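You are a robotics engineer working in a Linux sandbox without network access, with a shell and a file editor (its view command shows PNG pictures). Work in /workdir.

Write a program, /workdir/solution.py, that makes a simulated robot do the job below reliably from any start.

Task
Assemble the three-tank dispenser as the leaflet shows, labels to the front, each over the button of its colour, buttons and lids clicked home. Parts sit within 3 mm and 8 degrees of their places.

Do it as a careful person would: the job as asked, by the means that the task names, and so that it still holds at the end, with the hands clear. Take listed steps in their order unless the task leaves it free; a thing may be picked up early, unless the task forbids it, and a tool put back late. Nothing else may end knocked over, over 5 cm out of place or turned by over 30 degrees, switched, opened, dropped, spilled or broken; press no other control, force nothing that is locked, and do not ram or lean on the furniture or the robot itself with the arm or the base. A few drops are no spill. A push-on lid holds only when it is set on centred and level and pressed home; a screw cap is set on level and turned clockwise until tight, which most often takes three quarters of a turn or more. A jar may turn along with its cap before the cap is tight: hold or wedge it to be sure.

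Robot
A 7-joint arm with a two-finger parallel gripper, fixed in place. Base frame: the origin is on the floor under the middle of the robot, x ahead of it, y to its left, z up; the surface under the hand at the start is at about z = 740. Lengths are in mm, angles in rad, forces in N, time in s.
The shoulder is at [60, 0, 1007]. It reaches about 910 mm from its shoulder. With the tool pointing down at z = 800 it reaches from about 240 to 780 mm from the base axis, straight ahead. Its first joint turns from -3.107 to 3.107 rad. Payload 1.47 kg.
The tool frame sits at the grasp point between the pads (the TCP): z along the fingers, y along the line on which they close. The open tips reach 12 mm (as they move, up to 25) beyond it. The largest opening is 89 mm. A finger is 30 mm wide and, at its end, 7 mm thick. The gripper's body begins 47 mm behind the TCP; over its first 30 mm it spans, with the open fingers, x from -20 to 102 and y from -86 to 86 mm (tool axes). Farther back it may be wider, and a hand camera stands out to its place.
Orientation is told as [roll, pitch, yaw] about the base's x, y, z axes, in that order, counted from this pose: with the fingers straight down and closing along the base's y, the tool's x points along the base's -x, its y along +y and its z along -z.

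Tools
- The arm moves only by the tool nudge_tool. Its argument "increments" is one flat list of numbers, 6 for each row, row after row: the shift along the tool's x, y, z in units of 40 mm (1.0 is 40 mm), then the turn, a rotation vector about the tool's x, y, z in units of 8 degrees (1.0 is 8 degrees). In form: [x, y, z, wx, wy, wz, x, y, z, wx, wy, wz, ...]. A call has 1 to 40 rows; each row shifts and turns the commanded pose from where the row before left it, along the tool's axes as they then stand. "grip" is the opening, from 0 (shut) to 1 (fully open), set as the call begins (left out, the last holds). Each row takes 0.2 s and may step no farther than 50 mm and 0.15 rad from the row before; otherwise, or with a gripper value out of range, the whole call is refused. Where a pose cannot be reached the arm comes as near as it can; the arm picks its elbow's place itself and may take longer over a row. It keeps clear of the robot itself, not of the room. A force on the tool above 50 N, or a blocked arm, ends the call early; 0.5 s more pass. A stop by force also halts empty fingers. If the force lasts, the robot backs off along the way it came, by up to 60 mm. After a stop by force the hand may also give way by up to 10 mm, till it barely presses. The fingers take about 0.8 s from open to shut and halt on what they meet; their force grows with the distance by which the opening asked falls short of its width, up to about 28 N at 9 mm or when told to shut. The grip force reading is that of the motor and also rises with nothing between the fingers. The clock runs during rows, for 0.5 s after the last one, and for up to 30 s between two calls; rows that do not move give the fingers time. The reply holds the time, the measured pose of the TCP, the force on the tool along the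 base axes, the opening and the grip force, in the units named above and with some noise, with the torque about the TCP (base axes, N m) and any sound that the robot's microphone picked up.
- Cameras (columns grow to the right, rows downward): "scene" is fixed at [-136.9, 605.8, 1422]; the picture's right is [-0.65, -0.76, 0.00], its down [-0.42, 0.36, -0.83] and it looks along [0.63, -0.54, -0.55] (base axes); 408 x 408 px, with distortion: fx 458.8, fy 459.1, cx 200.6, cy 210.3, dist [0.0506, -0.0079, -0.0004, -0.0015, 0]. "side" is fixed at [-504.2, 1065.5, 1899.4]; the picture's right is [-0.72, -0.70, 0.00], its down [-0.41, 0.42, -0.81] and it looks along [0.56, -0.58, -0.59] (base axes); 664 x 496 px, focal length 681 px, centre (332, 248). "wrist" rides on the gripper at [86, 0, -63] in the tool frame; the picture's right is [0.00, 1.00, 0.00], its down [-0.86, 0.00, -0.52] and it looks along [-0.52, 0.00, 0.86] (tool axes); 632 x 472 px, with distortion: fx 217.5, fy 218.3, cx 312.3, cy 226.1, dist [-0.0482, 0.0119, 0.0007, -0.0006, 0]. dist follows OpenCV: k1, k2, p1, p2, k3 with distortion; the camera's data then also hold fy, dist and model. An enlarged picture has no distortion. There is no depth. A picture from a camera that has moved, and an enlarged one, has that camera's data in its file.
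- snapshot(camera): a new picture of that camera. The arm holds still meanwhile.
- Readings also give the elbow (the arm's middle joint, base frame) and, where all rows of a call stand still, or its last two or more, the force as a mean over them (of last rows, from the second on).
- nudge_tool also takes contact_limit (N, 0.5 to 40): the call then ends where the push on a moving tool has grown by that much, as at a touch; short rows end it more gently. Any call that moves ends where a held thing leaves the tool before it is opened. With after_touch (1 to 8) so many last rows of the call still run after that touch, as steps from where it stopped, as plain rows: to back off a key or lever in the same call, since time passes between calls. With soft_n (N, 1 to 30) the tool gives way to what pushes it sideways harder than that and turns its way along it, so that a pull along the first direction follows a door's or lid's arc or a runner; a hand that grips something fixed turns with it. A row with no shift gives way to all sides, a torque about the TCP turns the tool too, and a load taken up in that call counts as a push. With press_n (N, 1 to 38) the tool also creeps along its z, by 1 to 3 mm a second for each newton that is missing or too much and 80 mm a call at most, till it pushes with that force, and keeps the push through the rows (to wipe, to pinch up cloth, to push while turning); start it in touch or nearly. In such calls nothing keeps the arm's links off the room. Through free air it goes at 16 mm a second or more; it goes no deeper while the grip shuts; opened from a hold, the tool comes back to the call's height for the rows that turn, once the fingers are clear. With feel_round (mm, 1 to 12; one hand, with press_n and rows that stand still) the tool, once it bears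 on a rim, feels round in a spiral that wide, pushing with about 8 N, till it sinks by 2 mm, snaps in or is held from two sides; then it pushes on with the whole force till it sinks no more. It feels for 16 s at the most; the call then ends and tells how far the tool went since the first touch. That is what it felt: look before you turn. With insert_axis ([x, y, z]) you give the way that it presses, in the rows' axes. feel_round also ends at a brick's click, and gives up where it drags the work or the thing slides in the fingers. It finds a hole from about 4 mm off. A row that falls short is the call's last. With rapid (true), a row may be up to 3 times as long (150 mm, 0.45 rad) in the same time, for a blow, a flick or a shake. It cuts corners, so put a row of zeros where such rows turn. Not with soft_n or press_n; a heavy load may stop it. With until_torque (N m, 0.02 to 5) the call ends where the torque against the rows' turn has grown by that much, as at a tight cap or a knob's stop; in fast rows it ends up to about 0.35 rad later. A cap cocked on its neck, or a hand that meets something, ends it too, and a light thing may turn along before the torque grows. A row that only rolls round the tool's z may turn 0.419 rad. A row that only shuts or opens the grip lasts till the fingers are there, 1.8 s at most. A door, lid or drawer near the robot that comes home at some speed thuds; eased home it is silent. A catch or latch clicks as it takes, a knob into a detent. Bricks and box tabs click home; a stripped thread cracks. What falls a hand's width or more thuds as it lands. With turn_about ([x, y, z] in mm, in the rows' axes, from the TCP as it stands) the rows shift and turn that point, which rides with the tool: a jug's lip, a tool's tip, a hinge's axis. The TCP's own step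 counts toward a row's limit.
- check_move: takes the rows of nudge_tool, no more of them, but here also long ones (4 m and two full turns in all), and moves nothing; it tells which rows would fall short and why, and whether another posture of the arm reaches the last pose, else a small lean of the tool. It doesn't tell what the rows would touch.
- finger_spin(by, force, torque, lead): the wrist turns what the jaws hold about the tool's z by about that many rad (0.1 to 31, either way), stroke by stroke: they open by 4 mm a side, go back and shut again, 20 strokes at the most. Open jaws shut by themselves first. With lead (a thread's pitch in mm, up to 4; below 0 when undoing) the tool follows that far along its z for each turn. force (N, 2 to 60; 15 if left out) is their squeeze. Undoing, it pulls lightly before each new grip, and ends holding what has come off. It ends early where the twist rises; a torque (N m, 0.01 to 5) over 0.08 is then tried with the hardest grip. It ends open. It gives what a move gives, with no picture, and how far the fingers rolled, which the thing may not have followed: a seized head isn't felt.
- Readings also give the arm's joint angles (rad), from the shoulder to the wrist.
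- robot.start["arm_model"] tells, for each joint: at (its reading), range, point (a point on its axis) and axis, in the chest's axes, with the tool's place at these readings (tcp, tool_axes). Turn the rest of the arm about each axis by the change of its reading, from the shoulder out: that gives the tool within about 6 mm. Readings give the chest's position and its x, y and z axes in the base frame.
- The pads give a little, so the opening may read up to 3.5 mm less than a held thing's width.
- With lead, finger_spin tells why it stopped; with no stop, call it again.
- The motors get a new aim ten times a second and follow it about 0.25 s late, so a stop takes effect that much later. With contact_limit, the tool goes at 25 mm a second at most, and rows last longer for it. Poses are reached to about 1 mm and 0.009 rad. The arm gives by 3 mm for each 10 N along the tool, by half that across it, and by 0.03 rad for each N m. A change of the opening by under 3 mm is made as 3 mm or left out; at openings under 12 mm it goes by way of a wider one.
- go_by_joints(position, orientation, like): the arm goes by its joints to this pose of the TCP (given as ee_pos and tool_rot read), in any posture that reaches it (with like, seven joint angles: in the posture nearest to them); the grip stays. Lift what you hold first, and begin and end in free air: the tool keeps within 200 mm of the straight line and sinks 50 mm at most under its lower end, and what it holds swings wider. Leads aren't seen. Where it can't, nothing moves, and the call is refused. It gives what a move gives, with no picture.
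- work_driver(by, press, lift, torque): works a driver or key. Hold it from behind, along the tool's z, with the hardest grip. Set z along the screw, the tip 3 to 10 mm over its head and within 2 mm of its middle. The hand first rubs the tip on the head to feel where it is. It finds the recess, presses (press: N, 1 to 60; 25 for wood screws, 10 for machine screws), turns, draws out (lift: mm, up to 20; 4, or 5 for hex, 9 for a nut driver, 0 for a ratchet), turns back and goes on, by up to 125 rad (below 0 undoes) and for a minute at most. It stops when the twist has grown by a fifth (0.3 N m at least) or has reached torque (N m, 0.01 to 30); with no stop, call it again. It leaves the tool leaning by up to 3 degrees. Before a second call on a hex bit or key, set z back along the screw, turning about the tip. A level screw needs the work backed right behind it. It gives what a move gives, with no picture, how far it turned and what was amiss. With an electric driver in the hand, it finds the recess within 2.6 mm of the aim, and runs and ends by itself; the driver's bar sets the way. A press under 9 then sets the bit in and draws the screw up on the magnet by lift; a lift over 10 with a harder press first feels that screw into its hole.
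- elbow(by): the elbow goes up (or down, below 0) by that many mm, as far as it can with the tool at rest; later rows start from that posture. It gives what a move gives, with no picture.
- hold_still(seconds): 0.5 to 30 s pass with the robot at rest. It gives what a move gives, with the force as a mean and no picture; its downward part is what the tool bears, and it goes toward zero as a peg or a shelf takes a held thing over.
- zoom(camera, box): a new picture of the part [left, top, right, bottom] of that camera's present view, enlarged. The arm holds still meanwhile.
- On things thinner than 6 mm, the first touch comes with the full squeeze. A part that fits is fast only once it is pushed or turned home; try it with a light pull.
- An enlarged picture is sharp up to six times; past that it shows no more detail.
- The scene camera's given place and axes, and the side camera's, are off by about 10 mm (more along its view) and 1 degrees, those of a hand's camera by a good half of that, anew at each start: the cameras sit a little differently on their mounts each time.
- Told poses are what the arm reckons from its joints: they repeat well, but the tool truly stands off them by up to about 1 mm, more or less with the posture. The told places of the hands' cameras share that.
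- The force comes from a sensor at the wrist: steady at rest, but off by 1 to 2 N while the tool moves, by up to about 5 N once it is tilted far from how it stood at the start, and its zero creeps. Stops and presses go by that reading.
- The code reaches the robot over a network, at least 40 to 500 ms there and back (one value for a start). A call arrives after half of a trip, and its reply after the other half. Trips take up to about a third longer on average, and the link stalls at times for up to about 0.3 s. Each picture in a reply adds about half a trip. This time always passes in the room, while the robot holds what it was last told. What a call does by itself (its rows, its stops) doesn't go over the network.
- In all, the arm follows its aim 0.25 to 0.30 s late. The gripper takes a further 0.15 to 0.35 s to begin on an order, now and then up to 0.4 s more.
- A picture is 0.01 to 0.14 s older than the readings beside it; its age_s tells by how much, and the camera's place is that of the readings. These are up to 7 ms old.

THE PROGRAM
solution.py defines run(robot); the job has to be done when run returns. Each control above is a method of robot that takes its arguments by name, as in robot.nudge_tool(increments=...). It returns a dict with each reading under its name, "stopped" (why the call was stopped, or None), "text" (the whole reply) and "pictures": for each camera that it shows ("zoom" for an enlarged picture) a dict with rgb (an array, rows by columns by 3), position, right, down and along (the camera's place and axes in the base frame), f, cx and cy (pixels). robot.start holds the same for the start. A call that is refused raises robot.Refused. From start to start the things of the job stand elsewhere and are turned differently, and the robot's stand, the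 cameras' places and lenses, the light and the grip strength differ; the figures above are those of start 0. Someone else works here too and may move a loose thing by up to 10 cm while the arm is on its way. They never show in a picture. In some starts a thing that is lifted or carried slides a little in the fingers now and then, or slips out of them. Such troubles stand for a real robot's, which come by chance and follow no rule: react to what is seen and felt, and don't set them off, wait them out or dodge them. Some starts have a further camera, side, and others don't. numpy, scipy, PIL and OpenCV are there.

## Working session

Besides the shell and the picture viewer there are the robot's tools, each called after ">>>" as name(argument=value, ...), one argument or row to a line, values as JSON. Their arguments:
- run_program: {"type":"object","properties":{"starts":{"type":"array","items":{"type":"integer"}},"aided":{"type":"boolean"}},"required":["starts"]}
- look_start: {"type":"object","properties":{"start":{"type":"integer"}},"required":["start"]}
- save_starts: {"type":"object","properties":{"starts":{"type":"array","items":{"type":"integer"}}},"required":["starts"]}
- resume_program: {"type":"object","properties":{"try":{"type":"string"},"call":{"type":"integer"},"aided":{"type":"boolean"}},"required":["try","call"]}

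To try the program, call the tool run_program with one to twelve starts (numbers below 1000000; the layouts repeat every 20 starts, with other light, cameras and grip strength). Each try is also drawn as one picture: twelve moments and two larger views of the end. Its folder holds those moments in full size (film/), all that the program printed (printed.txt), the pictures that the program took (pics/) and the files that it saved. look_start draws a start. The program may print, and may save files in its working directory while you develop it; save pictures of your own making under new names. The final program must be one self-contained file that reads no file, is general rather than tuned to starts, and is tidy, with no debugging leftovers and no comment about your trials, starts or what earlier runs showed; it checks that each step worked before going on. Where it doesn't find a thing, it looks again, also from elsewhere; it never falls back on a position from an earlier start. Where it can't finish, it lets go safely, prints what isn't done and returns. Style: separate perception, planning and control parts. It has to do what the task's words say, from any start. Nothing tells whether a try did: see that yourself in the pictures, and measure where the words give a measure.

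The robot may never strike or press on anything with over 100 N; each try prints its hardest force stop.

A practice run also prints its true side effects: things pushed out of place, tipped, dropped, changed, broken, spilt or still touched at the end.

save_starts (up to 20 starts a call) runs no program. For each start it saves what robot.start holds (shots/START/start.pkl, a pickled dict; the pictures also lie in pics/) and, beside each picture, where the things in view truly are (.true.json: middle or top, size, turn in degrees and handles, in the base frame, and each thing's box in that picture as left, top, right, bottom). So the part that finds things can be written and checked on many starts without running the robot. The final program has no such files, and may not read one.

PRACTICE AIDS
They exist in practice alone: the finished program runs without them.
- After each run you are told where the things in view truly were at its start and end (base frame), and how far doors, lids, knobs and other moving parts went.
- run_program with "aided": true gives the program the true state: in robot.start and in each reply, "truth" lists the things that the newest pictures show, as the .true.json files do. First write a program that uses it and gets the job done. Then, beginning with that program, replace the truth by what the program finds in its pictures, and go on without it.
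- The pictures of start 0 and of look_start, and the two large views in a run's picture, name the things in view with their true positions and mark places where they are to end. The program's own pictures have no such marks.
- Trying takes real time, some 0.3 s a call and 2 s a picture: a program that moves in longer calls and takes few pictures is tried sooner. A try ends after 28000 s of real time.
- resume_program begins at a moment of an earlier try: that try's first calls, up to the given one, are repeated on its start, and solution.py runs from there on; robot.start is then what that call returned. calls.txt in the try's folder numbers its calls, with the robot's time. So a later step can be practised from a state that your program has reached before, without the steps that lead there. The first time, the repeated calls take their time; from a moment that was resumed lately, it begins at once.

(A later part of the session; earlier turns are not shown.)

```bash
cd /workdir; cat src/40_scene.py
```

```text
# ======================================================================================
# Perception: the table, the housing, the leaflet and the loose parts
# ======================================================================================

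# For each kind, the larger ones first, the height at which its section is looked for.
SECTION_AT = {"tray": 6.0, "tank": 8.0, "lid": 8.0, "valve": 36.0, "button": 13.0, "ring": 4.0}


@dataclass
class Table:
    """The top's axes (x to the back, the origin under the robot) and its edges in them."""
    axes: np.ndarray
    low: np.ndarray
    high: np.ndarray

    @property
    def height(self):
        return self.axes[2, 3]

    def inside(self, points):
        """How far points lie within the edges."""
        flat = apply(inverse(self.axes), points)[..., :2]
        return np.minimum(flat - self.low, self.high - flat).min(-1)

    def grid(self, cell, height=0.0):
        """The middles of square cells over the top, in the base frame."""
        xs, ys = (np.arange(a, b, cell) for a, b in zip(self.low, self.high))
        return apply(self.axes, np.stack(np.meshgrid(xs, ys, [height], indexing="ij"), -1)[:, :, 0])


def wood_tone(views, table):
    """The tones of the warmest colour that covers much of this area."""
    tones = []
    for view in views:
        pixels = view.project(table.grid(12.0))
        tones.append(sample(view.tones, pixels)[view.sees(pixels)])
    tones = np.concatenate(tones)
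    counts, edges = np.histogram(tones[:, 1], 150, (-1, 2))
    counts = ndimage.gaussian_filter1d(counts.astype(float), 2.0)
    peaks = (counts == ndimage.maximum_filter1d(counts, 9)) & (counts > 0.006 * len(tones))
    warmest = edges[np.flatnonzero(peaks)[-1]] + 0.01
    return np.median(tones[np.abs(tones[:, 1] - warmest) < 0.06], 0)


def cover_of(tones, wood):
    """How sure it is (0 to 1) that tones belong to something other than wood, lit or in shade."""
    light, warm, green = np.moveaxis(tones - wood, -1, 0)
    warm = warm - 0.15 * light.clip(-0.8, 0)
    odd = np.maximum.reduce([-warm / 0.16, warm / 0.3, np.abs(green) / 0.08, -light / 1.3])
    return (2 * odd - 1.5).clip(0, 1).astype(np.float32)


def cover_map(view, wood):
    return cv2.morphologyEx(cover_of(view.tones, wood), cv2.MORPH_CLOSE, np.ones((5, 5)))


def colour(tones, wood):
    """How far tones lie from grey and from wood, and their hues."""
    warm, green = tones[..., 1] - wood[1] + 0.45, tones[..., 2] - wood[2] + 0.03
    return np.hypot(green, 0.4 * (warm - warm.clip(-0.2, 0.55))), np.arctan2(green, 0.6 * warm)


def main_hue(strength, hue):
    return float(np.angle((strength ** 3 * np.exp(1j * hue)).sum()))


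def tones_on(views, points, blockers):
    """What the views show at those of the points that they have in sight."""
    tones = [np.zeros((0, 3))]
    for view in views:
        pixels = view.project(points)
        tones.append(sample(view.tones, pixels)[view.sees(pixels) & ~hidden(view, points, blockers)])
    return np.concatenate(tones)


def inner_points(shape):
    return np.concatenate([piece.points + part * (piece.points.mean(0) - piece.points)
                           for piece in shape if piece.solid for part in (0.2, 0.35, 0.5)])


def find_table(groups, height):
    """The rectangle round the largest patch of wood; each group of views is from one camera."""
    area = Table(shift(z=height), np.array([-500.0, -1100.0]), np.array([1100.0, 1100.0]))
    cells = area.grid(4.0)
    seen = np.zeros(cells.shape[:2], np.uint8)
    for views in groups:
        wood = wood_tone(views, Table(area.axes, np.array([200.0, -500.0]), np.array([750.0, 500.0])))
        for view in views:
            pixels = view.project(cells)
            seen |= view.sees(pixels) & (sample(cover_map(view, wood), pixels) < 0.3)
    patches, _ = ndimage.label(ndimage.binary_opening(seen, iterations=4))
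    sizes = np.bincount(patches.ravel())[1:]
    points = cells[np.isin(patches, 1 + np.flatnonzero(sizes > 0.2 * sizes.max()))][:, :2]
    middle = points.mean(0)
    yaws = np.arctan2(middle[1], middle[0]) + deg(np.arange(-45, 45, 0.25))
    spans = np.ptp(points[ConvexHull(points).vertices] @ [np.cos(yaws), np.sin(yaws)], axis=0)
    axes = shift(z=height) @ turn(z=yaws[np.argmin(spans)])
    flat = points @ axes[:2, :2]
    return Table(axes, flat.min(0) - 3, flat.max(0) + 3)


class Survey:
    """Pictures from above, merged into maps of what stands on the table."""

    CELL = 2.0

    def __init__(self, views, table):
        self.views, self.table = views, table
        self.wood = wood_tone(views, table)
        self.covers = [cover_map(view, self.wood) for view in views]
        self.cells = table.grid(self.CELL)
        self._layers = {}

    def layer(self, height):
        """How sure it is that each cell is filled at this height: no view sees wood through it."""
        if height not in self._layers:
            filled = np.ones(self.cells.shape[:2], np.float32)
            for view, cover in zip(self.views, self.covers):
                pixels = view.project(self.cells + height * UP)
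                filled = np.minimum(filled, np.where(view.sees(pixels), sample(cover, pixels), 1))
            self._layers[height] = filled
        return self._layers[height]

    def nearest(self, pose, count, blockers=()):
        """The views that have a place in sight from nearest by."""
        point = pose[None, :3, 3] + 8 * UP
        views = [view for view in self.views
                 if view.sees(view.project(point))[0] and not hidden(view, point, blockers)[0]]
        return sorted(views, key=lambda view: apart(view.camera, pose))[:count]

    def mean_over(self, image, inside, yaw, size):
        """For each cell, the image's mean over a region (told by a test) that is placed there."""
        steps = np.arange(-(size // self.CELL), size // self.CELL + 1) * self.CELL
        kernel = inside(np.stack(np.meshgrid(steps, steps, [0.0], indexing="ij"), -1)[:, :, 0]
                        @ turn(z=yaw)[:3, :3]).astype(np.float32)
        return cv2.filter2D(image, -1, kernel / kernel.sum(), borderType=cv2.BORDER_CONSTANT)

    def peaks(self, scores, yaws, count, least, spacing):
        """The poses with the best scores, one score map for each yaw."""
        best, which = np.max(scores, 0), np.argmax(scores, 0)
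        found = []
        while len(found) < count and best.max() > least:
            cell = np.unravel_index(best.argmax(), best.shape)
            yaw = heading(self.table.axes) + yaws[which[cell]]
            found.append((shift(*self.cells[cell]) @ turn(z=yaw), float(best[cell])))
            best[np.linalg.norm(self.cells - self.cells[cell], axis=2) < spacing] = -1
        return found

    def find_fixture(self, shape, xs, ys):
        """Fits a large shape where its footprint is filled, with wood before and beside it."""
        def within(grow):
            return lambda p: ((p[..., 0] > xs[0] - grow) & (p[..., 0] < xs[1])
                              & (p[..., 1] > ys[0] - grow) & (p[..., 1] < ys[1] + grow))
        floor, yaws = self.layer(2.0), deg(np.arange(-24, 25, 3))
        size = np.hypot(max(np.abs(xs)), max(np.abs(ys))) + 25
        scores = [self.mean_over(floor, within(0), yaw, size) * 2
                  - self.mean_over(floor, lambda p: within(14)(p) & ~within(2)(p), yaw, size) - 1
                  for yaw in yaws]
        for pose, _ in self.peaks(scores, yaws, 5, 0.2, 30):
            views = self.nearest(pose, 4)
            if not views:
                continue
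            pose = search_shape(views, shape, pose, (16, 16, 24), 4.0, deg([-3, -1, 1, 3]))
            fit = fit_shape(views, shape, pose, (8, 8, 8, 0, 0, 0.05), (4, 3, 3, 2, 2), noise=ROUGH_NOISE)
            if fit.match > 0.5:
                return fit.pose
        return None

    def find_housing(self):
        return self.find_fixture(HOUSING, (-84.6, 45.4), (-140, 140))

    def find_leaflet(self):
        return self.find_fixture(LEAFLET, (0, 60), (-SHEET_WIDTH / 2, SHEET_WIDTH / 2))

    def footprint(self, placed, height, grow=0.0):
        """Marks the cells that placed shapes fill at this height."""
        mask = np.zeros(self.cells.shape[:2], bool)
        for shape, pose in placed:
            reach = max(np.linalg.norm(piece.points, axis=1).max() for piece in shape) + grow + 5
            near = np.linalg.norm(self.cells - pose[:3, 3], axis=2) < reach
            mask[near] |= depth_in(shape, apply(inverse(pose), self.cells[near] + height * UP)) < grow
        return mask

    def guesses(self, kind, tilt, known):
        """Parts at the places where what fills the table looks most like their section."""
        shape, back = SHAPES[kind], inverse(resting(kind, tilt))
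        height = apply(resting(kind, tilt), corners_of(shape))[:, 2].max() / 2 if tilt else SECTION_AT[kind]
        layer = self.layer(height) * ~self.footprint(known, 2.0, 2.0) * ~self.footprint(known, height, 2.0)
        yaws = deg(np.arange(0, RESTS[kind][tilt] or 1, 5 if kind == "tray" else 15))
        size = np.linalg.norm(apply(resting(kind, tilt), corners_of(shape))[:, :2], axis=1).max() + 16

        def within(low, high):
            middle, half = (low + high) / 2, (high - low) / 2
            return lambda p: np.abs(depth_in(shape, apply(back, p + height * UP)) - middle) < half
        scores = [self.mean_over(layer, within(-14, -0.5), yaw, size)
                  - 0.6 * self.mean_over(layer, within(3, 9), yaw, size) for yaw in yaws]
        return [lying(kind, ground, tilt) for ground, _ in self.peaks(scores, yaws, 12, 0.35, 24)]

    def find_parts(self, wanted, fixed, fallen):
        """Finds up to the wanted number of each kind on the table, the larger kinds first."""
        things = []
        for kind in filter(wanted.get, SECTION_AT):
            known, found = fixed + [thing.placed for thing in things], []
            for tilt in RESTS[kind] if fallen else [0]:
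                period = RESTS[kind][tilt]
                yaws = turns(kind, 4 if kind == "tray" else period / 2 if period <= 90 else 21)
                if period == 360 and kind != "tray":
                    yaws = np.r_[yaws, yaws + np.pi]
                for guess in self.guesses(kind, tilt, known):
                    views = self.nearest(guess.ground, 4, known)
                    found.append(examine(views, guess, self.wood, known, (6, 6, 0), yaws))
            if fallen and kind == "tray":
                found += self.propped_trays(known)
            things += self.best_of(found, wanted[kind], known)
        return things

    def propped_trays(self, known):
        """A tray that has fallen may rest on smaller things, a little raised and tilted."""
        found = []
        for guess, spin in itertools.product(self.guesses("tray", 0, known)[:4], (0, np.pi)):
            views, raised = self.nearest(guess.ground, 4, known), guess.pose @ shift(z=9) @ turn(z=spin)
            found.append(examine(views, guess.at(raised), self.wood, known, (12, 12, 9), turns("tray", 6),
                                 on_ledge=True))
        return [replace(tray, match=tray.match - 0.05) for tray in found if tray]

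    def search_ledges(self, kind, count, ledges, known):
        """Finds parts by their edges alone, in some boxes (each as its axes and half sizes)."""
        masked, found = functools.lru_cache(maxsize=None)(lambda view: view.without(known)), []
        for axes, spans in ledges:
            tiles = np.ceil(np.array(spans[:2]) / 22).astype(int)
            halves = spans[:2] / tiles
            for cell, tilt in itertools.product(np.ndindex(*tiles), RESTS[kind]):
                ground = axes @ shift(*(2 * np.array(cell) + 1 - tiles) * halves)
                views = [masked(view) for view in self.nearest(ground @ shift(z=12), 4)]
                yaws = turns(kind, RESTS[kind][tilt] / 2, 1.7)
                found.append(examine(views, lying(kind, ground, tilt), self.wood, known,
                                     (*halves + 2, spans[2]), yaws, on_ledge=True))
        return self.best_of([thing for thing in found if thing and thing.match > 0.55], count, known)

    def best_of(self, found, count, known):
        """The things that fit best, of those that are not in each other or in anything known."""
        taken = []
        for thing in sorted(filter(None, found), key=lambda thing: 0.05 * bool(thing.tilt) - thing.match):
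            inner = apply(thing.pose, inner_points(SHAPES[thing.kind]))
            others = known + [(SHAPES[other.kind], other.pose) for other in taken]
            overlap = max(np.mean(depth_in(shape, apply(inverse(pose), inner)) < 0) for shape, pose in others)
            if len(taken) < count and self.table.inside(inner.mean(0)) > 3 and overlap < 0.04:
                taken.append(thing)
        return taken


@dataclass(eq=False)
class Thing:
    """A part: its pose, its colour if that matters, the tilt at which it rests and how well it was seen."""
    kind: str
    pose: np.ndarray
    hue: float = None
    tilt: int = 0
    match: float = 0.0

    @property
    def placed(self):
        return OPEN_TRAY if self.kind == "tray" else SHAPES[self.kind], self.pose

    @property
    def corners(self):
        return apply(self.pose, corners_of(SHAPES[self.kind]))

    @property
    def ground(self):
        """Axes on the surface under it."""
        return self.pose @ inverse(resting(self.kind, self.tilt))

    def at(self, pose):
        return replace(self, pose=pose)


def lying(kind, ground, tilt):
    return Thing(kind, ground @ resting(kind, tilt), tilt=tilt)


def turns(kind, swing, coarse=1.0):
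    """The turns to try on a part, up to a swing in degrees either way."""
    count = int(np.ceil(swing / coarse / (2 if kind == "tray" else 7)))
    return deg(np.linspace(-swing, swing, 2 * count + 1))


def examine(views, guess, wood, blockers, spans, yaws, on_ledge=False):
    """The part that the views show near a guessed one, or None. On a ledge it need not lie level."""
    if not views:
        return None
    shape = [piece for piece in SHAPES[guess.kind] if piece is not LABEL]
    guess = guess.at(search_shape(views, shape, guess.pose, spans, 3.0 if on_ledge else 2.0, yaws,
                                  () if on_ledge else blockers, guess.ground))
    freedom = (4, 4, 4 * on_ledge, 0.15 * on_ledge, 0.15 * on_ledge, 0.15 * (len(yaws) > 1))
    widths = (3, 3, 2, 2, 1.5, 1, 1, 0.7) if on_ledge else (2, 1.5, 1, 1, 0.7)
    fit = fit_shape(views, shape, guess.pose, freedom, widths, blockers, guess.ground)
    fitted = replace(guess, pose=fit.pose, match=fit.match * min(fit.points / 30, 1))
    return recognise(views, fitted, wood, blockers)


def tones_of(views, thing, blockers):
    """What the views show of a part's body."""
    body = SHAPES[thing.kind][:1] if thing.kind == "button" else SHAPES[thing.kind]
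    return tones_on(views, apply(thing.pose, inner_points(body)), blockers)


def in_sight(view, thing, blockers):
    """Tells whether a view would show enough of a part to judge whether it is there."""
    return (len(tones_of([view], thing, blockers)) >= 16
            and len(outline(view, SHAPES[thing.kind], thing.pose, blockers)[0]) >= 40)


def recognise(views, thing, wood, blockers):
    """Gives back a fitted thing if its edges and its colour bear it out; else None."""
    kind, tones = thing.kind, tones_of(views, thing, blockers)
    if len(tones) < 10:
        return None
    strength, hue = colour(tones, wood)
    light = np.percentile(tones[:, 0], 25 if kind == "ring" else 50) - wood[0]
    thing.notes = (round(float(thing.match), 2), round(float(cover_of(tones, wood).mean()), 2), round(float(light), 2), round(float(np.median(strength)), 2))
    DEBUG.append(thing)
    edges_fit = thing.match >= (0.35 if kind == "tank" else 0.55 if thing.tilt else 0.45)
    colour_fits = (np.median(strength) > 0.13) == (kind == "button")
    shade_fits = light <= -0.3 if kind == "ring" else light >= -1.0
    if not (edges_fit and colour_fits and shade_fits) or cover_of(tones, wood).mean() < 0.7:
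        return None
    return replace(thing, hue=main_hue(strength, hue)) if kind == "button" else thing


DEBUG = []

def find_in_fingers(view, held, gap, blockers):
    """The pose of a held part, which may have slid and, if it hangs to one side, tipped; or None."""
    shape = squeezed(held.kind, inverse(held.pose), gap)
    before, pads = view.tool @ held.pose, view.tool @ shift(z=15)
    sunk = shift(z=-3 if held.kind == "ring" else -9)   # the thin ring can't sink far and still be held
    lever = np.linalg.norm((apply(before, middle_of(shape)) - pads[:3, 3])[:2])
    swing = 24 if lever > 18 else 6
    tips = deg(np.arange(-swing, swing + 1, 3))
    slid = search_shape([view], shape, sunk @ before, (13, 13, 0), 1.0, tips, blockers,
                        sunk @ pads @ turn(x=np.pi / 2))
    freedom = (1.5, 0.4, 1.5, 0.005, 0.04, 0.04 if held.kind == "lid" else 0.004)
    fit, other = (fit_shape([view], shape, guess, freedom, FINE, blockers, pads, noise=0.0)
                  for guess in (before, slid))
    LOG("  hold", round(fit.match, 2), fit.points, SHOW(inverse(before) @ fit.pose), "| slid", round(other.match, 2), other.points, SHOW(inverse(before) @ other.pose), "SLID" * bool(other.match > fit.match + 0.07))
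    least, better = {"button": (0.82, 0.07), "tank": (0.48, 0.1)}.get(held.kind, (0.55, 0.07))
    fit = other if other.match > fit.match + better else fit
    return fit.pose if fit.points >= 28 and fit.match > least else None


def hole_shown(views, tank, blockers):
    """How well the views that face a tank's base aslant show the hole in it; middling if none does."""
    shown = []
    for view in views:
        eye = apply(inverse(tank.pose), view.camera[:3, 3])
        points, normals, _ = outline(view, TANK_HOLE, tank.pose, blockers, 2.0)
        if 0.35 < -eye[2] / np.linalg.norm(eye) < 0.97 and len(points) > 8:
            shown.append(match_edges(view, points, normals, 0.8 * view.f / np.linalg.norm(eye))[1].mean())
    LOG("  hole", tank.tilt, np.round(shown, 2).tolist())
    return np.median(shown or [0.25])


def right_end_up(views, tank, blockers):
    """A tank's outline hardly tells its ends apart, but the hole in its base does."""
    ground = tank.ground @ turn(z=np.pi * (tank.tilt == 90))
    other = replace(lying("tank", ground, 180 - tank.tilt), match=tank.match)
    return max(tank, other, key=lambda thing: hole_shown(views, thing, blockers) + 0.1 * (thing.tilt == 0))


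def read_label(views, tank, wood, blockers):
    """The tank with its label to the front and with that label's hue.

    If the views show no label, it has no hue, and the side that they show worst is its front.
    """
    grid = np.array([(-25.0, y, z) for y in np.linspace(-17, 17, 9) for z in (32, 35, 38, 54, 57, 60)])
    sides = [tank.pose @ turn(z=quarter * np.pi / 2) for quarter in range(4)]
    best, read, shown = 0.08, None, np.zeros(4)
    for view, (side, pose) in itertools.product(views, enumerate(sides)):
        eye = apply(inverse(pose), view.camera[:3, 3]) - grid.mean(0)
        facing = -eye[0] / np.linalg.norm(eye)
        strength, hue = colour(tones_on([view], apply(pose, grid), blockers), wood)
        shown[side] = max(shown[side], facing * len(strength))
        share = (strength > 0.11).sum() / len(grid)
        if share > 0.5 and share * facing > best:
            best, read = share * facing, replace(tank, pose=pose, hue=main_hue(strength, hue))
    return read or replace(tank, pose=sides[shown.argmin()], hue=None)


def read_leaflet(views, leaflet, wood, blockers):
    """The hues of the three bays, left to right, from the leaflet's view from above; or None."""
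    ys, zs = np.arange(70, -70, -0.7), np.arange(-37, 38, 0.7)
    middle = leaflet @ SHEET_PLAN
    points = apply(middle, np.stack(np.meshgrid([-1.0], ys, zs, indexing="ij"), -1).reshape(-1, 3))
    tones = np.tile(wood, (len(points), 1))

    def sharpness(view):
        return -(inverse(middle) @ view.camera)[0, 3] / apart(middle, view.camera) ** 2
    for view in sorted(views, key=sharpness):
        pixels = view.project(points)
        clear = view.sees(pixels) & ~hidden(view, points, blockers)
        tones[clear] = sample(view.tones, pixels)[clear]
    strength, hue = colour(tones.reshape(len(ys), len(zs), 3), wood)
    patches, count = ndimage.label(ndimage.binary_opening(strength > 0.12, iterations=3))
    if count != len(BAY_Y):
        return None
    return [main_hue(strength[patches == k], hue[patches == k]) for k in range(1, count + 1)]


@dataclass
class Scene:
    """What is known of the room."""
    table: Table
    housing: np.ndarray = None
    leaflet: np.ndarray = None
    wood: np.ndarray = None
    loose: list = field(default_factory=list)
    fitted: dict = field(default_factory=dict)   # by kind and bay

    def built(self, but=None):
        """The housing and the parts in it, as placed shapes."""
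        return [(HOUSING, self.housing)] + [thing.placed for key, thing in self.fitted.items() if key != but]

    def fixtures(self):
        """What the hand has to keep off. Whatever lies behind or beside the table counts as wall."""
        right, (back, left) = self.table.low[1], self.table.high
        room = [box(xs, ys, (-50, 1500)) for xs, ys in (
            ((back + 3, back + 500), (right - 500, left + 500)),
            ((-500, back + 3), (right - 500, right - 10)), ((-500, back + 3), (left + 60, left + 500)))]
        if self.leaflet is None:
            return [(room, self.table.axes), self.layer(SHEET_LENGTH + 5)]
        return [(room, self.table.axes), (LEAFLET, self.leaflet), *self.built()]

    def layer(self, height):
        """A block that covers the table up to this height."""
        return [box(*zip(self.table.low, self.table.high), (-50, height))], self.table.axes

    def everything(self, but=None):
        return [(LEAFLET, self.leaflet), *self.built(),
                *(thing.placed for thing in self.loose if thing is not but)]

    def changed(self, view, around, radius=200.0):
        """Tells whether a view shows bare wood where a loose thing near a point should be."""
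        for thing in self.loose:
            tones = tones_on([view], apply(thing.pose, inner_points(SHAPES[thing.kind])), ())
            if (np.linalg.norm(thing.pose[:3, 3] - around) < radius and len(tones) > 20
                    and cover_of(tones, self.wood).mean() < 0.5):
                LOG("  gone", thing.kind, thing.pose[:3, 3], cover_of(tones, self.wood).mean())
                return True
        return False
```

```bash
cd /workdir; ls runs | tail -15; ls runs/053_start66 | head; sed -n 2165,2200p runs/053_start66/calls.txt | cut -c1-260; cat runs/053_start66/printed.txt | tail
```

```text
049_start52
050_start52
051_start42
052_start58
052_start59
052_start60
052_start61
052_start62
052_start63
053_start64
053_start65
053_start66
053_start67
053_start69
053_start72
calls.txt
film
film.png
pics
printed.txt
solution.py
2165 4323.9 s check_move
2166 4329.3 s nudge_tool
2167 4329.6 s zoom
2168 4330.1 s check_move
2169 4332.5 s nudge_tool
2170 4332.8 s zoom
2171 4333.2 s check_move
2172 4336.1 s nudge_tool
2173 4336.4 s zoom
2174 4337.7 s check_move
2175 4346.5 s nudge_tool
2176 4348.7 s nudge_tool
2177 4349.0 s zoom
2178 4369.6 s check_move
2179 4373.4 s nudge_tool
2180 4376.9 s go_by_joints
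2181 4377.2 s check_move
2182 4384.4 s nudge_tool
2183 4384.7 s zoom
2184 4385.1 s zoom
2185 4385.5 s check_move
2186 4392.5 s nudge_tool
2187 4394.6 s elbow
2188 4397.5 s go_by_joints
2189 4398.7 s check_move
2190 4404.9 s nudge_tool
2191 4405.1 s zoom
2192 4405.6 s zoom
2193 4406.4 s check_move
2194 4410.7 s nudge_tool
2195 4411.0 s zoom
2196 4411.4 s zoom
2197 4412.4 s check_move
2198 4416.6 s nudge_tool
2199 4416.8 s zoom
2200 4417.3 s zoom
Not done: middle tank, left lid, middle lid
```

```bash
cd /workdir; ls tools; cat tools/build.sh; cat tools/devlog.py; cat tools/resume.py; cat tools/sub.py; cat tools/final.py; cat /tmp/mom3.py
```

```text
build.sh
c1.py
c2.py
det.py
dev.py
devlog.py
final.py
g1.py
g2.py
g3.py
g4.py
h1.py
hold.py
insp.py
kin0.py
lg.py
lib0.py
m1.py
mont.py
mount0.npy
mount1.npy
mount2.npy
ok.py
plan.py
pm.py
post.py
resume.py
ringaim.py
rings.py
slides.py
stats.py
sub.py
sum.py
t1.py
tt.py
v1.py
v2.py
weak.py
x1.py
x2.py
x3.py
#!/bin/bash
# build.sh [extra files appended]
cd /workdir; cat src/[0-9]*.py "$@" > solution.py


# ---- development only ----
import pickle as _pickle, time as _time
np.set_printoptions(precision=2, suppress=True, linewidth=200)
_LOG = open("log.txt", "w")
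def LOG(*a):
    print(*a, file=_LOG, flush=True)
_PLAIN = ('stopped','text','t','ee_pos','tool_rot','force','moment','finger_gap','grip_force','joint angles','elbow',"joints allow a turn about the tool's z of",'chest position','chest axes','truth','pictures','mean force')
_JOB = []; DROPS = None
class Spy:
    def __init__(s, robot):
        s.r = robot; s.start = robot.start; s.Refused = robot.Refused; s.n = 0; s.drops = 0; s.truth = {}; s.note(robot.start)
    def note(s, o):
        if 'truth' in o: s.seen = o['truth']
    def near(s, o):
        if not o.get('truth') or 'tool' not in vars(s): return ''
        t = min([t for t in o['truth'] if 'centre' in t], key=lambda t: np.linalg.norm(np.array(t['centre']) - s.tool[:3, 3]))
        return f"T {t['name']} {t['centre']} rel {apply(inverse(s.tool), t['centre']).round(1).tolist()} yaw {t['yaw']} tilt {t['tilt']}"
    def nudge_tool(s, **k):
        rows = len(k['increments']) // 6
        job = _JOB[0] if _JOB else None
        if DROPS and job and job.held and set(k) == {'increments'} and rows >= 6 and s.drops < DROPS[1]:
            if 'rng' not in vars(s): s.rng = np.random.default_rng(int(abs(sum(s.start['ee_pos'])) * 10) + DROPS[2])
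            if s.rng.random() < DROPS[0].get(job.held.kind, 0):
                n = int(s.rng.integers(2, rows + 1)); s.drops += 1; call = s.__getattr__('nudge_tool')
                LOG('INJECT drop', job.held.kind, n, 'of', rows)
                o = call(increments=k['increments'][:6 * n])
                if not o['stopped']:
                    call(increments=[0.0] * 18, grip=min((o['finger_gap'] + 22) / 88.8, 1)); call(increments=[0.0] * 6, grip=0.0)
                    o = call(increments=[0.0] * 6); o['stopped'] = 'injected: the held thing left the tool'
                return o
        return s.__getattr__('nudge_tool')(**k)
    def __getattr__(s, name):
        def call(**k):
            s.n += 1
            show = {a: (np.round(np.reshape(b, (-1, 6)).sum(0) * [40, 40, 40, 8, 8, 8], 1).tolist() + [len(b) // 6] if a == 'increments' else np.round(b, 2).tolist() if not isinstance(b, str) else b) for a, b in k.items()}
            try:
                o = getattr(s.r, name)(**k)
            except s.r.Refused as e:
                LOG(f'#{s.n} REFUSED', name, show, e); s.n -= 1; raise
            s.note(o)
            if name in ('snapshot', 'zoom'):
                LOG(f'#{s.n}', name, show.get('box', ''), s.near(o), list(o) if s.n < 6 else '')
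                p = list(o['pictures'].values())[0]
                _pickle.dump({'pictures': {'p': {**p, 'rgb': cv2.imencode('.png', p['rgb'])[1]}}, 'truth': o.get('truth'), 'gap': getattr(s, 'gap', 88.8), 'tool': getattr(s, 'tool', None)}, open(f'p{s.n:04d}.pkl', 'wb'))
            elif 'ee_pos' in o:
                s.gap = o['finger_gap']; s.tool = shift(*o['ee_pos']); s.tool[:3, :3] = Rotation.from_euler('xyz', o['tool_rot']).as_matrix(); s.tool = s.tool @ FINGERS_DOWN
                LOG(f'#{s.n}', name[:5], *[f'{a[:5]}={b}' for a, b in show.items()], '->', o['t'], o['ee_pos'], np.round(np.degrees(o['tool_rot']), 1).tolist(), 'F', o.get('mean force', o['force']), 'M', o['moment'], 'gap', o['finger_gap'], o['grip_force'],
                    *(['J', np.round(o['joint angles'], 2).tolist()]), (o['stopped'] or '')[:70], *[f'{a}:{o[a]}' for a in o if a not in _PLAIN and not a.startswith('stopped')])
            return o
        return call
def SHOW(p): return untwist(p) * [1, 1, 1, 57.3, 57.3, 57.3]
def LOG_CAL(job):
    _JOB[:] = [job]
    _pickle.dump(((job.camera.rig.place, job.camera.rig.mount), job.scene.housing, job.scene.leaflet, job.bay_hues), open("cal.pkl", "wb"))
    LOG("CAL", SHOW(job.camera.rig.mount), job.camera.rig.place[:3, 3], job.scene.housing[:3, 3], np.degrees(heading(job.scene.housing)), np.degrees(job.bay_hues or 0))
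def LOG_STATE(job):
    s = job.scene; T = lambda t: t and (t.kind, t.pose, t.hue, t.tilt)
    _pickle.dump(dict(rig=(job.camera.rig.place, job.camera.rig.mount, job.camera.rig._readings), table=(s.table.axes, s.table.low, s.table.high), housing=s.housing, leaflet=s.leaflet, wood=s.wood,
        loose=[T(t) for t in s.loose], fitted={k: T(t) for k, t in s.fitted.items()}, held=T(job.held), hues=job.bay_hues, done=job.done, angles=job.arm.angles, aim=job.arm.aim, gap=job.arm.gap,
        start={k: v for k, v in job.arm.robot.start.items() if k not in ("pictures", "truth")}), open(f"state{job.arm.robot.n:04d}.pkl", "wb"))
_run = run
def run(robot):
    import traceback
    t0 = _time.time()
    try: _run(Spy(robot))
    except Exception:
        LOG("CRASH", traceback.format_exc()); print("CRASH", traceback.format_exc()[-300:])
    LOG("END real", round(_time.time() - t0), "cpu", round(_time.process_time()))
"""resume.py RUN STATE_N [stop after n more steps]: writes /tmp/res.py, an extra that takes the job up from a saved state"""
import sys,pickle,glob
r,n=sys.argv[1],int(sys.argv[2]); more=int(sys.argv[3]) if len(sys.argv)>3 else 99
f=[f for f in sorted(glob.glob(r+'/state*.pkl')) if int(f[-8:-4])<=n][-1]
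open('/tmp/res.py','w').write(f'''
_STATE = _pickle.loads({open(f,'rb').read()!r})
def run(robot):
    import traceback
    d = _STATE; spy = Spy(robot); shot = robot.snapshot(camera="wrist")
    spy.start = {{**d["start"], **robot.start, "pictures": shot["pictures"]}}
    for k in ("arm_model", "chest position", "chest axes"): spy.start[k] = d["start"][k]
    job = Assembler.__new__(Assembler)
    global find_table
    ft = find_table; find_table = lambda *a: Table(*d["table"])
    job.__init__(spy); find_table = ft
    rig, s = job.camera.rig, job.scene
    rig.place, rig.mount, rig._readings = d["rig"]
    s.housing, s.leaflet, s.wood = d["housing"], d["leaflet"], d["wood"]
    s.loose, s.fitted = [Thing(*t) for t in d["loose"]], {{k: Thing(*t) for k, t in d["fitted"].items()}}
    job.bay_hues, job.done, job.stale = d["hues"], d["done"], True
    LOG_CAL(job)
    for step in [x for x in STEPS if x not in job.done][{more}:]: job.failures[step] = 99
    try: job.work()
    except Exception: LOG("CRASH", traceback.format_exc())
    print(len(job.done), "done"); LOG("END")
''')
def sub(p,*pairs):
    p='/workdir/src/'+p; s=open(p).read()
    for a,b in pairs:
        assert s.count(a)==1,(p,a,s.count(a))
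        s=s.replace(a,b)
    open(p,'w').write(s)
import glob,re,sys
s=''.join(open(f).read() for f in sorted(glob.glob('/workdir/src/[0-9]*.py')))
out=[l for l in s.split('\n') if not re.match(r'\s*(LOG|LOG_CAL|LOG_STATE)\(|\s*thing\.notes =|\s*DEBUG',l)]
s=re.sub(r'\n{4,}','\n\n\n','\n'.join(out)).rstrip('\n')+'\n'
assert not re.search(r'LOG|SHOW|DEBUG|\.notes',s)
compile(s,'solution.py','exec')
open(sys.argv[1] if len(sys.argv)>1 else '/workdir/solution.py','w').write(s)
import sys,glob,cv2,numpy as np,os
r=sys.argv[2]; want=[int(a) for a in sys.argv[3:]]
calls=[l.split() for l in open(r+'/calls.txt')]
pc=[int(l[0]) for l in calls if l[3] in('zoom','snapshot')]
fs=[f for f in sorted(glob.glob(r+'/pics/*.png'),key=lambda f:int(os.path.basename(f).split('_')[0])) if not os.path.basename(f).startswith('000')]
print(len(fs),len(pc)); ims=[]
for w in want:
    i=min(k for k,c in enumerate(pc) if c>=w)
    if i>=len(fs): continue
    im=np.clip((cv2.resize(cv2.imread(fs[i]),(320,240))/255.)**0.6*255,0,255).astype('uint8')
    cv2.putText(im,f"call {pc[i]}",(4,16),0,0.5,(0,255,255),1); ims.append(im)
while len(ims)%4: ims.append(ims[0]*0)
cv2.imwrite(sys.argv[1],np.vstack([np.hstack(ims[i:i+4]) for i in range(0,len(ims),4)]))
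```

```bash
cd /workdir; cat src/20_shapes.py; sed -n 266,330p src/50_planning.py
```

```text
# ======================================================================================
# Shapes of the hand, the housing and the parts
# ======================================================================================

FULL_GAP = 88.8


def finger_reach(gap):
    """How far the finger tips stand beyond the TCP at this opening."""
    return float(np.sqrt(55.0 ** 2 - (gap / 2 - 9) ** 2) - 30.0)


def mirrored(rows):
    return [(x * a, y * b, z) for x, y, z in rows for a in (-1, 1) for b in (-1, 1)]


HAND_BODY = [
    Piece(mirrored([(19, 42, -47), (22, 51, -58), (36, 26, -148), (16, 48, -140), (30, 30, -95)])),
    lathe([(40, -148), (50, -260), (50, -315)], sides=12),
    box((-9, 9), (-55, 55), (-174, -156)),
    box((-57, -30), (-17, 17), (-126, -84)),
    Piece([(x, y, z) for x, z in ((77, -84), (100, -68), (112, -86), (88, -103)) for y in (-24, 24)]),
    Piece([(x, y, z) for x, z in ((34, -133), (34, -119), (80, -88), (86, -99)) for y in (-8, 8)])]

# The tips and pads of the fully open fingers, as the camera sees them.
FINGER_TIPS = [box((-x, x), (side * inner, side * outer), (-25, tip))
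               for x, inner, outer, tip in ((15, 46.4, 52.45, 10.9), (14, 44.15, 46.4, 10.0))
               for side in (-1, 1)]


@functools.lru_cache(maxsize=None)
def _fingers(gap):
    tip, half = finger_reach(gap), gap / 2
    swing = np.arccos((half - 9) / 55.0) - deg(31.5)
    knuckle = (35 + 55 * np.cos(swing), -93 + 55 * np.sin(swing))
    pad = [(15, 0, 0), (15, 5, 0), (8, 7, 0), (8, 14, 14), (15, 0, 38), (15, 7, 38), (8, 18, 42)]
    link = [(15, half + 2, tip - 38), (9, half + 19, tip - 42), (15, 14, -55), (7, *knuckle),
            (7, knuckle[0] - 3, knuckle[1] - 9), (7, 48, -98)]
    pieces = []
    for side in (-1, 1):
        pieces += [Piece([(a * x, side * (half + y), tip - z) for x, y, z in pad for a in (-1, 1)]),
                   Piece([(a * x, side * y, z) for x, y, z in link for a in (-1, 1)])]
    return pieces


def hand_shape(gap):
    """The fingers, the gripper, its camera and the wrist, in the tool's axes."""
    return _fingers(round(min(max(gap, 0), FULL_GAP))) + HAND_BODY


# The housing's axes: on the table under the middle hole, x to the back, y to the left.
BAY_Y = (80.0, 0.0, -80.0)
PLATE_TOP, SHELF_TOP, WALL_TOP = 5.0, 98.0, 148.0
COLLAR_FRONT, COLLAR_Z, WALL_FRONT = -36.0, 84.0, 26.5


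def _housing():
    pieces = [box((-84.6, 45.4), (-140, 140), (0, PLATE_TOP)),
              box((-21.8, WALL_FRONT), (-122, 122), (70, SHELF_TOP)),
              box((-21.8, WALL_FRONT), (-122, 122), (SHELF_TOP, SHELF_TOP)),
              box((WALL_FRONT, 36), (-122, 122), (PLATE_TOP, WALL_TOP), 1.0)]
    for side in (-1, 1):
        pieces += [box((-21.8, WALL_FRONT), (side * 112.3, side * 122), (PLATE_TOP, 70)),
                   box((-49.2, WALL_FRONT), (side * 101.3, side * 112), (PLATE_TOP, 12), 0.8)]
    for y in BAY_Y:
        pieces += [lathe([(12.3, SHELF_TOP)], (0, y, 0)),
                   lathe([(12.5, COLLAR_FRONT), (12.5, -21.8)], (0, y, COLLAR_Z), 0),
                   lathe([(12.5, COLLAR_FRONT)], (0, y, COLLAR_Z), 0),
                   lathe([(8.7, COLLAR_FRONT)], (0, y, COLLAR_Z), 0)]
    return pieces


HOUSING = _housing()
WORKING_ROOM = [box((-200, 0), (-115, 115), (0, 150))]   # before the housing; nothing is set down there

# The leaflet's axes: the middle of the sheet's lower edge, x to the back. It leans on a foot.
SHEET_WIDTH, SHEET_LENGTH = 423.0, 302.5
SHEET = shift(z=4.0) @ turn(y=deg(14.3))
SHEET_PLAN = SHEET @ shift(0, -136, 47.5)   # its picture of the dispenser from above
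SHEET_CORNERS = apply(SHEET, [(0, side * SHEET_WIDTH / 2, z) for side in (-1, 1) for z in (0, SHEET_LENGTH)])
LEAFLET = [Piece(SHEET_CORNERS),
           Piece([*SHEET_CORNERS, *SHEET_CORNERS + (8, 0, 0),
                  *box((0, 108), (-SHEET_WIDTH / 2, SHEET_WIDTH / 2), (0, 5)).points], drawn=False)]

LABEL = box((-25.1, -25.1), (-20.2, 20.2), (29.5, 62.3))

# A part's axes: under its middle as it stands in the dispenser, x to the back.
SHAPES = {
    "tray": [slab(45, 100, 9, (4.3, 16), foot=4.3), box((-75, -43.5), (-7, 7), (0, 24), 2.8),
             slab(42.3, 97.3, 6.3, (16,))],
    "button": [box((-10, 10), (-13, 13), (0, 26), 4.0),
               lathe([(7, 10), (7, 20.5), (5.5, 22)], (0, 0, 13), 0)],
    "valve": [lathe([(10.3, 0), (12, 1.7), (12, 30)]), lathe([(18, 29.8), (18, 41.1), (17.3, 41.8)]),
              lathe([(6, 41.8), (6, 58.6), (4.6, 60)]), lathe([(4.6, 60)])],
    "ring": [lathe([(16, 0), (16, 8)]), lathe([(16, 8)]), lathe([(7.2, 8)])],
    "tank": [slab(25, 25, 4.6, (2.5, 90), foot=2.5), slab(25, 25, 4.6, (90,)), LABEL],
    "lid": [box((-21.2, 21.2), (-21.2, 21.2), (0, 7)), box((-25.5, 25.5), (-25.5, 25.5), (6.8, 10.9), 1.2),
            lathe([(7.9, 10.9), (9, 21.7), (8.1, 25)]), lathe([(8.1, 25)])]}

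TRAY_FLOOR = 2.7
TANK_HOLE = [lathe([(6.5, 0)])]
TANK_RIM = [slab(25, 25, 4.6, (90,)), slab(22.75, 22.75, 2.35, (90,))]

# The tray with the room that there is in it.
OPEN_TRAY = [box((-45, 45), (-100, 100), (0, TRAY_FLOOR)), SHAPES["tray"][1],
             *(box((side * 42.3, side * 45), (-100, 100), (0, 16)) for side in (-1, 1)),
             *(box((-45, 45), (side * 97.3, side * 100), (0, 16)) for side in (-1, 1))]

# The tilts about its y axis at which a part can rest (0: as it stands in the dispenser), each with
# the turn about the vertical that leaves its shape as it is (0: any turn). Both are in degrees.
RESTS = {"tray": {0: 360}, "button": {0: 360, -90: 90}, "valve": {0: 0, 78: 360}, "ring": {0: 0, 90: 180},
         "tank": {0: 90, 90: 360, 180: 90}, "lid": {0: 90, 141: 360, 180: 90}}


def squeezed(kind, hand, gap):
    """A part's shape in a hand with this opening and this pose in its axes: a rubber ring turns oval."""
    if kind != "ring":
        return SHAPES[kind]
    across, squash = hand[:3, 1], np.clip((31.5 - gap) / 45, 0, 0.08)
    return [Piece(piece.points - squash * np.outer(piece.points @ across, across)) for piece in SHAPES[kind]]


@functools.lru_cache(maxsize=None)
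def resting(kind, tilt):
    """A part's pose at this tilt, in level axes on the surface under its middle."""
    if not tilt:
        return np.eye(4)
    pose = turn(y=deg(tilt))
    xs = apply(pose, corners_of(SHAPES[kind]))[:, 0]
    low = min(apply(pose, piece.points)[:, 2].min() - piece.radius for piece in SHAPES[kind])
    return shift(-(xs.min() + xs.max()) / 2, 0, -low) @ pose

        return [shift(*row[:3]) @ self.turned(row[3])
                for row in np.transpose([np.interp(moments, times, column) for column in rows.T])]


def underside(points, cell=8.0):
    """The numbers of the lowest point over each cell."""
    order = np.argsort(points[:, 2])
    return order[np.unique((points[order, :2] / cell).round(), axis=0, return_index=True)[1]]


def with_leeway(pose):
    """A pose, and the small turns about it that corrections may call for."""
    return [pose, pose @ turn(z=deg(3)), pose @ turn(z=deg(-3))]


def viewpoint(target, distance, yaw, tilt):
    """The hand's pose from which the camera looks at the target from this far."""
    pose = hand_pose((0, 0, 0), yaw, tilt)
    return shift(*(target - apply(pose @ CAMERA_IN_TOOL, (0, 0, distance)))) @ pose


def overhead_views(table, shoulder, x, y):
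    """Poses for looking straight down on a place of the table, the nearest first."""
    place = apply(table.axes, (x, y, 0))
    out = (place - shoulder) * (1, 1, 0)
    reach = np.linalg.norm(out)
    return [viewpoint(place + out * (radius / reach - 1), 455, heading(table.axes) + np.pi, deg(31))
            for radius in np.linspace(max(reach, 410), 520, 4)]


@dataclass(frozen=True)
class Handling:
    """How a kind of part is held and put in. Places are in the part's or the housing's axes."""
    width: float     # between the pads
    tips: float      # height of the lowest finger corner over the part's base
    middle: tuple    # x and z of the point at which the pads bear
    yaws: tuple      # the hand's possible turns about the part, in degrees
    seat: tuple      # x and z of the part's place in the housing
    entry: tuple     # x and z from the seat: two free stops on the way in
    rim: float       # how far before the seat a part that misses is stopped
    press: tuple     # the opening, and x and z of the finger tips, for pressing it home
    across: tuple    # the width, and x and z of the pads, for taking it when it has fallen over
    clicks: bool = False

    @property
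    def way(self):
        """The direction in which the part goes home at last."""
        return np.array([1.0, 0.0, 0.0]) if self.entry[-1][0] else -UP


ANY_YAW = tuple(range(-165, 181, 15))
HANDLING = {
    "tray": Handling(width=14, tips=3, middle=(-65, 13), yaws=(0, 180), seat=(-19.6, PLATE_TOP),
                     entry=((-100, 13), (-5, 12)), rim=7, press=(0, -90, 8), across=()),
    "button": Handling(width=26, tips=3, middle=(-7, 13), yaws=(0, 180), seat=(-46, 71),
                       entry=((-24, 0), (-17, 0)), rim=12, press=(0, -25, 4), across=(26, 0, 13),
                       clicks=True),
    "valve": Handling(width=12, tips=43, middle=(0, 51), yaws=ANY_YAW, seat=(0, 68),
                      entry=((0, 50), (0, 35)), rim=30, press=(0, 0, 60), across=(36, 0, 36)),
    "ring": Handling(width=32, tips=1, middle=(0, 4), yaws=ANY_YAW, seat=(0, 110),
                     entry=((0, 33), (0, 23)), rim=18, press=(17, 0, 8), across=(32, 0, 4)),
    "tank": Handling(width=50, tips=65, middle=(0, 77), yaws=(0, 90, -90, 180), seat=(0, 118),
                     entry=((0, 37), (0, 15)), rim=10, press=(39, 0, 90), across=(50, 0, 65)),
    "lid": Handling(width=17.5, tips=12, middle=(0, 19), yaws=ANY_YAW, seat=(0, 201),
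                    entry=((0, 22), (0, 12)), rim=7, press=(0, 0, 25), across=(51, 0, 9), clicks=True)}
```

```bash
cd /workdir; ls runs/053_start66/pics | wc -l; ls runs/053_start66/pics | sed -n 1,8p; cat runs/053_start66/pics/2177*.json; awk 'NR>=880 && NR<=925' runs/053_start66/calls.txt | tr '\n' ';'
```

```text
2040
000_scene.json
000_scene.png
000_side.json
000_side.png
000_wrist.json
000_wrist.png
005_zoom.json
005_zoom.png
880 1650.8 s nudge_tool;881 1654.1 s go_by_joints;882 1654.4 s check_move;883 1661.0 s nudge_tool;884 1661.3 s zoom;885 1662.1 s check_move;886 1671.0 s nudge_tool;887 1673.0 s nudge_tool;888 1673.3 s zoom;889 1673.9 s check_move;890 1682.7 s nudge_tool;891 1683.0 s zoom;892 1683.6 s check_move;893 1689.8 s nudge_tool;894 1690.1 s zoom;895 1690.8 s check_move;896 1693.3 s nudge_tool;897 1694.6 s nudge_tool;898 1694.8 s snapshot;899 1696.0 s nudge_tool;900 1696.3 s zoom;901 1697.5 s nudge_tool;902 1700.2 s nudge_tool;903 1700.4 s zoom;904 1701.7 s nudge_tool;905 1703.5 s nudge_tool;906 1704.7 s nudge_tool;907 1706.1 s nudge_tool;908 1706.4 s check_move;909 1711.4 s nudge_tool;910 1711.7 s zoom;911 1712.2 s zoom;912 1712.7 s check_move;913 1719.0 s nudge_tool;914 1720.4 s go_by_joints;915 1720.7 s check_move;916 1725.7 s nudge_tool;917 1726.0 s zoom;918 1726.4 s zoom;919 1726.9 s check_move;920 1729.9 s nudge_tool;921 1730.2 s zoom;922 1730.6 s zoom;923 1731.3 s check_move;924 1734.7 s nudge_tool;925 1735.0 s zoom;cat: 'runs/053_start66/pics/2177*.json': No such file or directory
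```

```bash
cd /workdir; cat tools/dev.py; ls runs/*/log.txt | wc -l; grep -l "on ledges" runs/*/log.txt | tr '\n' ' '; grep -h "go_by" runs/04[5-9]*/log.txt | head -5 | cut -c1-330; nproc
```

```text
import glob,pickle,sys,os
_src=''.join(open(f).read() for f in sorted(glob.glob('/workdir/src/[0-9]*.py')))
exec(compile(_src,'/tmp/_all.py','exec')); open('/tmp/_all.py','w').write(_src)
from PIL import Image
def LOG(*a): pass
def SHOW(p): return untwist(p) * [1, 1, 1, 57.3, 57.3, 57.3]
np.set_printoptions(precision=2,suppress=True,linewidth=160)
def load(f,mount=None,gap=None):
    return View(list(pickle.load(open(f,'rb'))['pictures'].values())[0],mount,gap)
def bright(rgb):
    m=rgb.astype(float); return (255*(m/np.percentile(m,99.5)).clip(0,1)**0.8).astype('uint8')
def draw(view,items,blockers=(),im=None,col=(255,0,0)):
    im=bright(view.rgb) if im is None else im
    for shape,pose in items:
        p,n,o=outline(view,shape,pose,blockers,spacing=5)
        for u in view.pixels(p): cv2.circle(im,(int(round(u[0]*8)),int(round(u[1]*8))),7,col,-1,shift=3)
    return im
def montage(ims,out,cols,scale=1):
    ims=[cv2.resize(m,None,fx=scale,fy=scale,interpolation=cv2.INTER_AREA) if scale!=1 else m for m in ims]
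    h=max(m.shape[0] for m in ims);w=max(m.shape[1] for m in ims)
    W=np.zeros((h*((len(ims)+cols-1)//cols),w*cols,3),'uint8')
    for i,m in enumerate(ims): W[h*(i//cols):h*(i//cols)+m.shape[0],w*(i%cols):w*(i%cols)+m.shape[1]]=m if m.ndim==3 else m[...,None]
    Image.fromarray(W).save(out)
def fit_geometry(groups,par,free,widths,calibrate=False,dof=(5,5,1e-3,1e-5,1e-5,0.2)):
    """groups: list of [views,pose,blockers]; fits shape parameters, poses and (maybe) mount, with per-view slack."""
    par=dict(par); nv=sum(len(g[0]) for g in groups); nf=len(free); ng=len(groups)
    for width in widths:
        N=nf+6*ng+6+6*nv; H=np.zeros((N,N)); b=np.zeros(N); iv=0; tot=cnt=0
        for gi,g in enumerate(groups):
            build=g[2]; shape=build(par); ds={}
            for ki,k in enumerate(free):
                if k.split('_')[0]!=build.__name__: continue
                s2=build({**par,k:par[k]+0.01}); ds[ki]=[((b.points-a.points)/0.01,(b.radius-a.radius)/0.01) for a,b in zip(shape,s2)]
            for v in g[0]:
                P,n,o=outline(v,shape,g[1],[(h[2](par),h[1]) for h in groups if h is not g and h[2].__name__=='H' and g[2].__name__!='H'],spacing=4)
                if len(P)<8: iv+=1; continue
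                wp=max(width*v.f/np.median(P[:,2]),0.8); off,st=match_edges(v,P,n,wp)
                w=st*(1-(off/(2.5*wp+.5))**2).clip(0)**2; tot+=w.sum(); cnt+=len(w)
                S=pixel_slopes(v,P,n); J=np.zeros((len(P),N)); tc=inverse(v.camera)@g[1]; Po=apply(inverse(tc),P); So=S[:,:3]@tc[:3,:3]
                for pi,piece in enumerate(shape):
                    m=o==pi
                    if not m.any(): continue
                    q=Po[m]-piece.radius*So[m]/np.linalg.norm(So[m],axis=1)[:,None]
                    sup=So[m]@piece.points.T/np.linalg.norm(So[m],axis=1)[:,None]; idx=np.argsort(-sup,1)[:,:2]
                    A,B=piece.points[idx[:,0]],piece.points[idx[:,1]]; t=(((q-A)*(B-A)).sum(1)/(((B-A)**2).sum(1)+1e-9)).clip(0,1)[:,None]
                    for k in ds:
                        dV,dr=ds[k][pi]; J[m,k]=(So[m]*((1-t)*dV[idx[:,0]]+t*dV[idx[:,1]])).sum(1)+dr*np.linalg.norm(So[m],axis=1)
                J[:,nf+6*gi:][:,:6]=S@adjoint(tc); J[:,nf+6*ng:][:,:6]=-S; J[:,nf+6*ng+6+6*iv:][:,:6]=-S; iv+=1
                w=w/(1+wp)**2; H+=J.T*w@J; b+=J.T*w@off
        pr=1/np.r_[np.full(nf,2.),np.tile(dof,ng),MOUNT_FREEDOM if calibrate else np.full(6,1e-7),np.tile(POSE_NOISE,nv)]**2
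        C=np.linalg.inv(H+np.diag(pr)); x=C@b
        for k,name in enumerate(free): par[name]+=x[k]
        for gi,g in enumerate(groups): g[1]=g[1]@twist(x[nf+6*gi:][:6])
        if calibrate: m=groups[0][0][0].mount; m[:]=m@twist(x[nf+6*ng:][:6])
    print('match',round(tot/cnt,2),' '.join(f'{k}={par[k]:.2f}({np.sqrt(C[i,i]):.2f})' for i,k in enumerate(free)))
    print(' view slack rms',x[nf+6*ng+6:].reshape(-1,6).std(0)*[1,1,1,1e3,1e3,1e3])
    for g in groups: print(' pose',g[2].__name__,g[1][:3,3],np.degrees(untwist(g[1])[3:]))
    return par
def loadp(run,n,mount=None):
    d=pickle.load(open(f'{run}/p{n:04d}.pkl','rb')); p=dict(d['pictures']['p']); p['rgb']=cv2.imdecode(p['rgb'],1)
    rig=mount or Rig(); place=rig.place
    v=View(p,rig); v.gap=d['gap']; v.valid&=1-v.silhouette(hand_shape(d['gap']),v.tool,grow=3.0); v.truth=d['truth']; return v
import re
def zooms(run,a=0,b=10**9):
    z=[int(re.match(r'#(\d+)',l).group(1)) for l in open(run+'/log.txt') if re.match(r'#\d+ (zoom|snapshot)',l)]
    return [n for n in z if a<=n<=b]
def true_things(views):
    T={}
    for v in views:
        for t in v.truth or []: T[(t['name'],tuple(t['centre']))]=t
    out=[]
    for t in T.values():
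        k=t['name'].split()[-1]
        if k not in SHAPES or (k=='tray' and 'drip' not in t['name']): continue
        P=shift(*t['centre'][:2],t['foot_top_z'][0])@turn(z=deg(t['yaw']+90))
        if k=='tray': P=P@shift(15)
        if k=='button': P=P@shift(-6)
        th=Thing(k,P); th.name=t['name']; out.append(th)
    return out
def survey_run(r,n=16):
    m,H,L=cal(r)[:3]; V=[loadp(r,k,m) for k in zooms(r)[:n]]
    t=find_table([V],H[2,3]); S=Survey(V,t); return V,S,H
def cal(r):
    c=list(pickle.load(open(r+'/cal.pkl','rb'))); rig=Rig()
    if isinstance(c[0],tuple): rig.place,rig.mount=c[0]
    else: rig.mount=c[0]
    return [rig]+c[1:]
def state(r,n=None):
    fs=sorted(glob.glob(r+'/state*.pkl')); f=fs[0] if n is None else [f for f in fs if int(f[-8:-4])<=n][-1]
    d=pickle.load(open(f,'rb')); rig=Rig(); rig.place,rig.mount,rig._readings=d['rig']
    sc=Scene(Table(*d['table']),d['housing'],d['leaflet'],d['wood'],[Thing(*t) for t in d['loose']],{k:Thing(*t) for k,t in d['fitted'].items()})
    return d,rig,sc
def surveys(r):
    """picture numbers of each survey"""
    out=[];cur=[]
    for l in open(r+'/log.txt'):
        m=re.match(r'#(\d+) zoom (\[[^\]]*\])',l)
        if m and m.group(2) in ('[6, 57, 322, 293]','[310, 57, 626, 293]'): cur.append(int(m.group(1)))
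        if l.startswith('SURVEY'): out.append(cur); cur=[]
    return out
83
runs/021_start7/log.txt runs/026_start21/log.txt runs/029_start20/log.txt runs/029_start26/log.txt runs/029_start31/log.txt runs/029_start39/log.txt runs/033_start42/log.txt runs/036_start42/log.txt 2grep: runs/04[5-9]*/log.txt: No such file or directory
```

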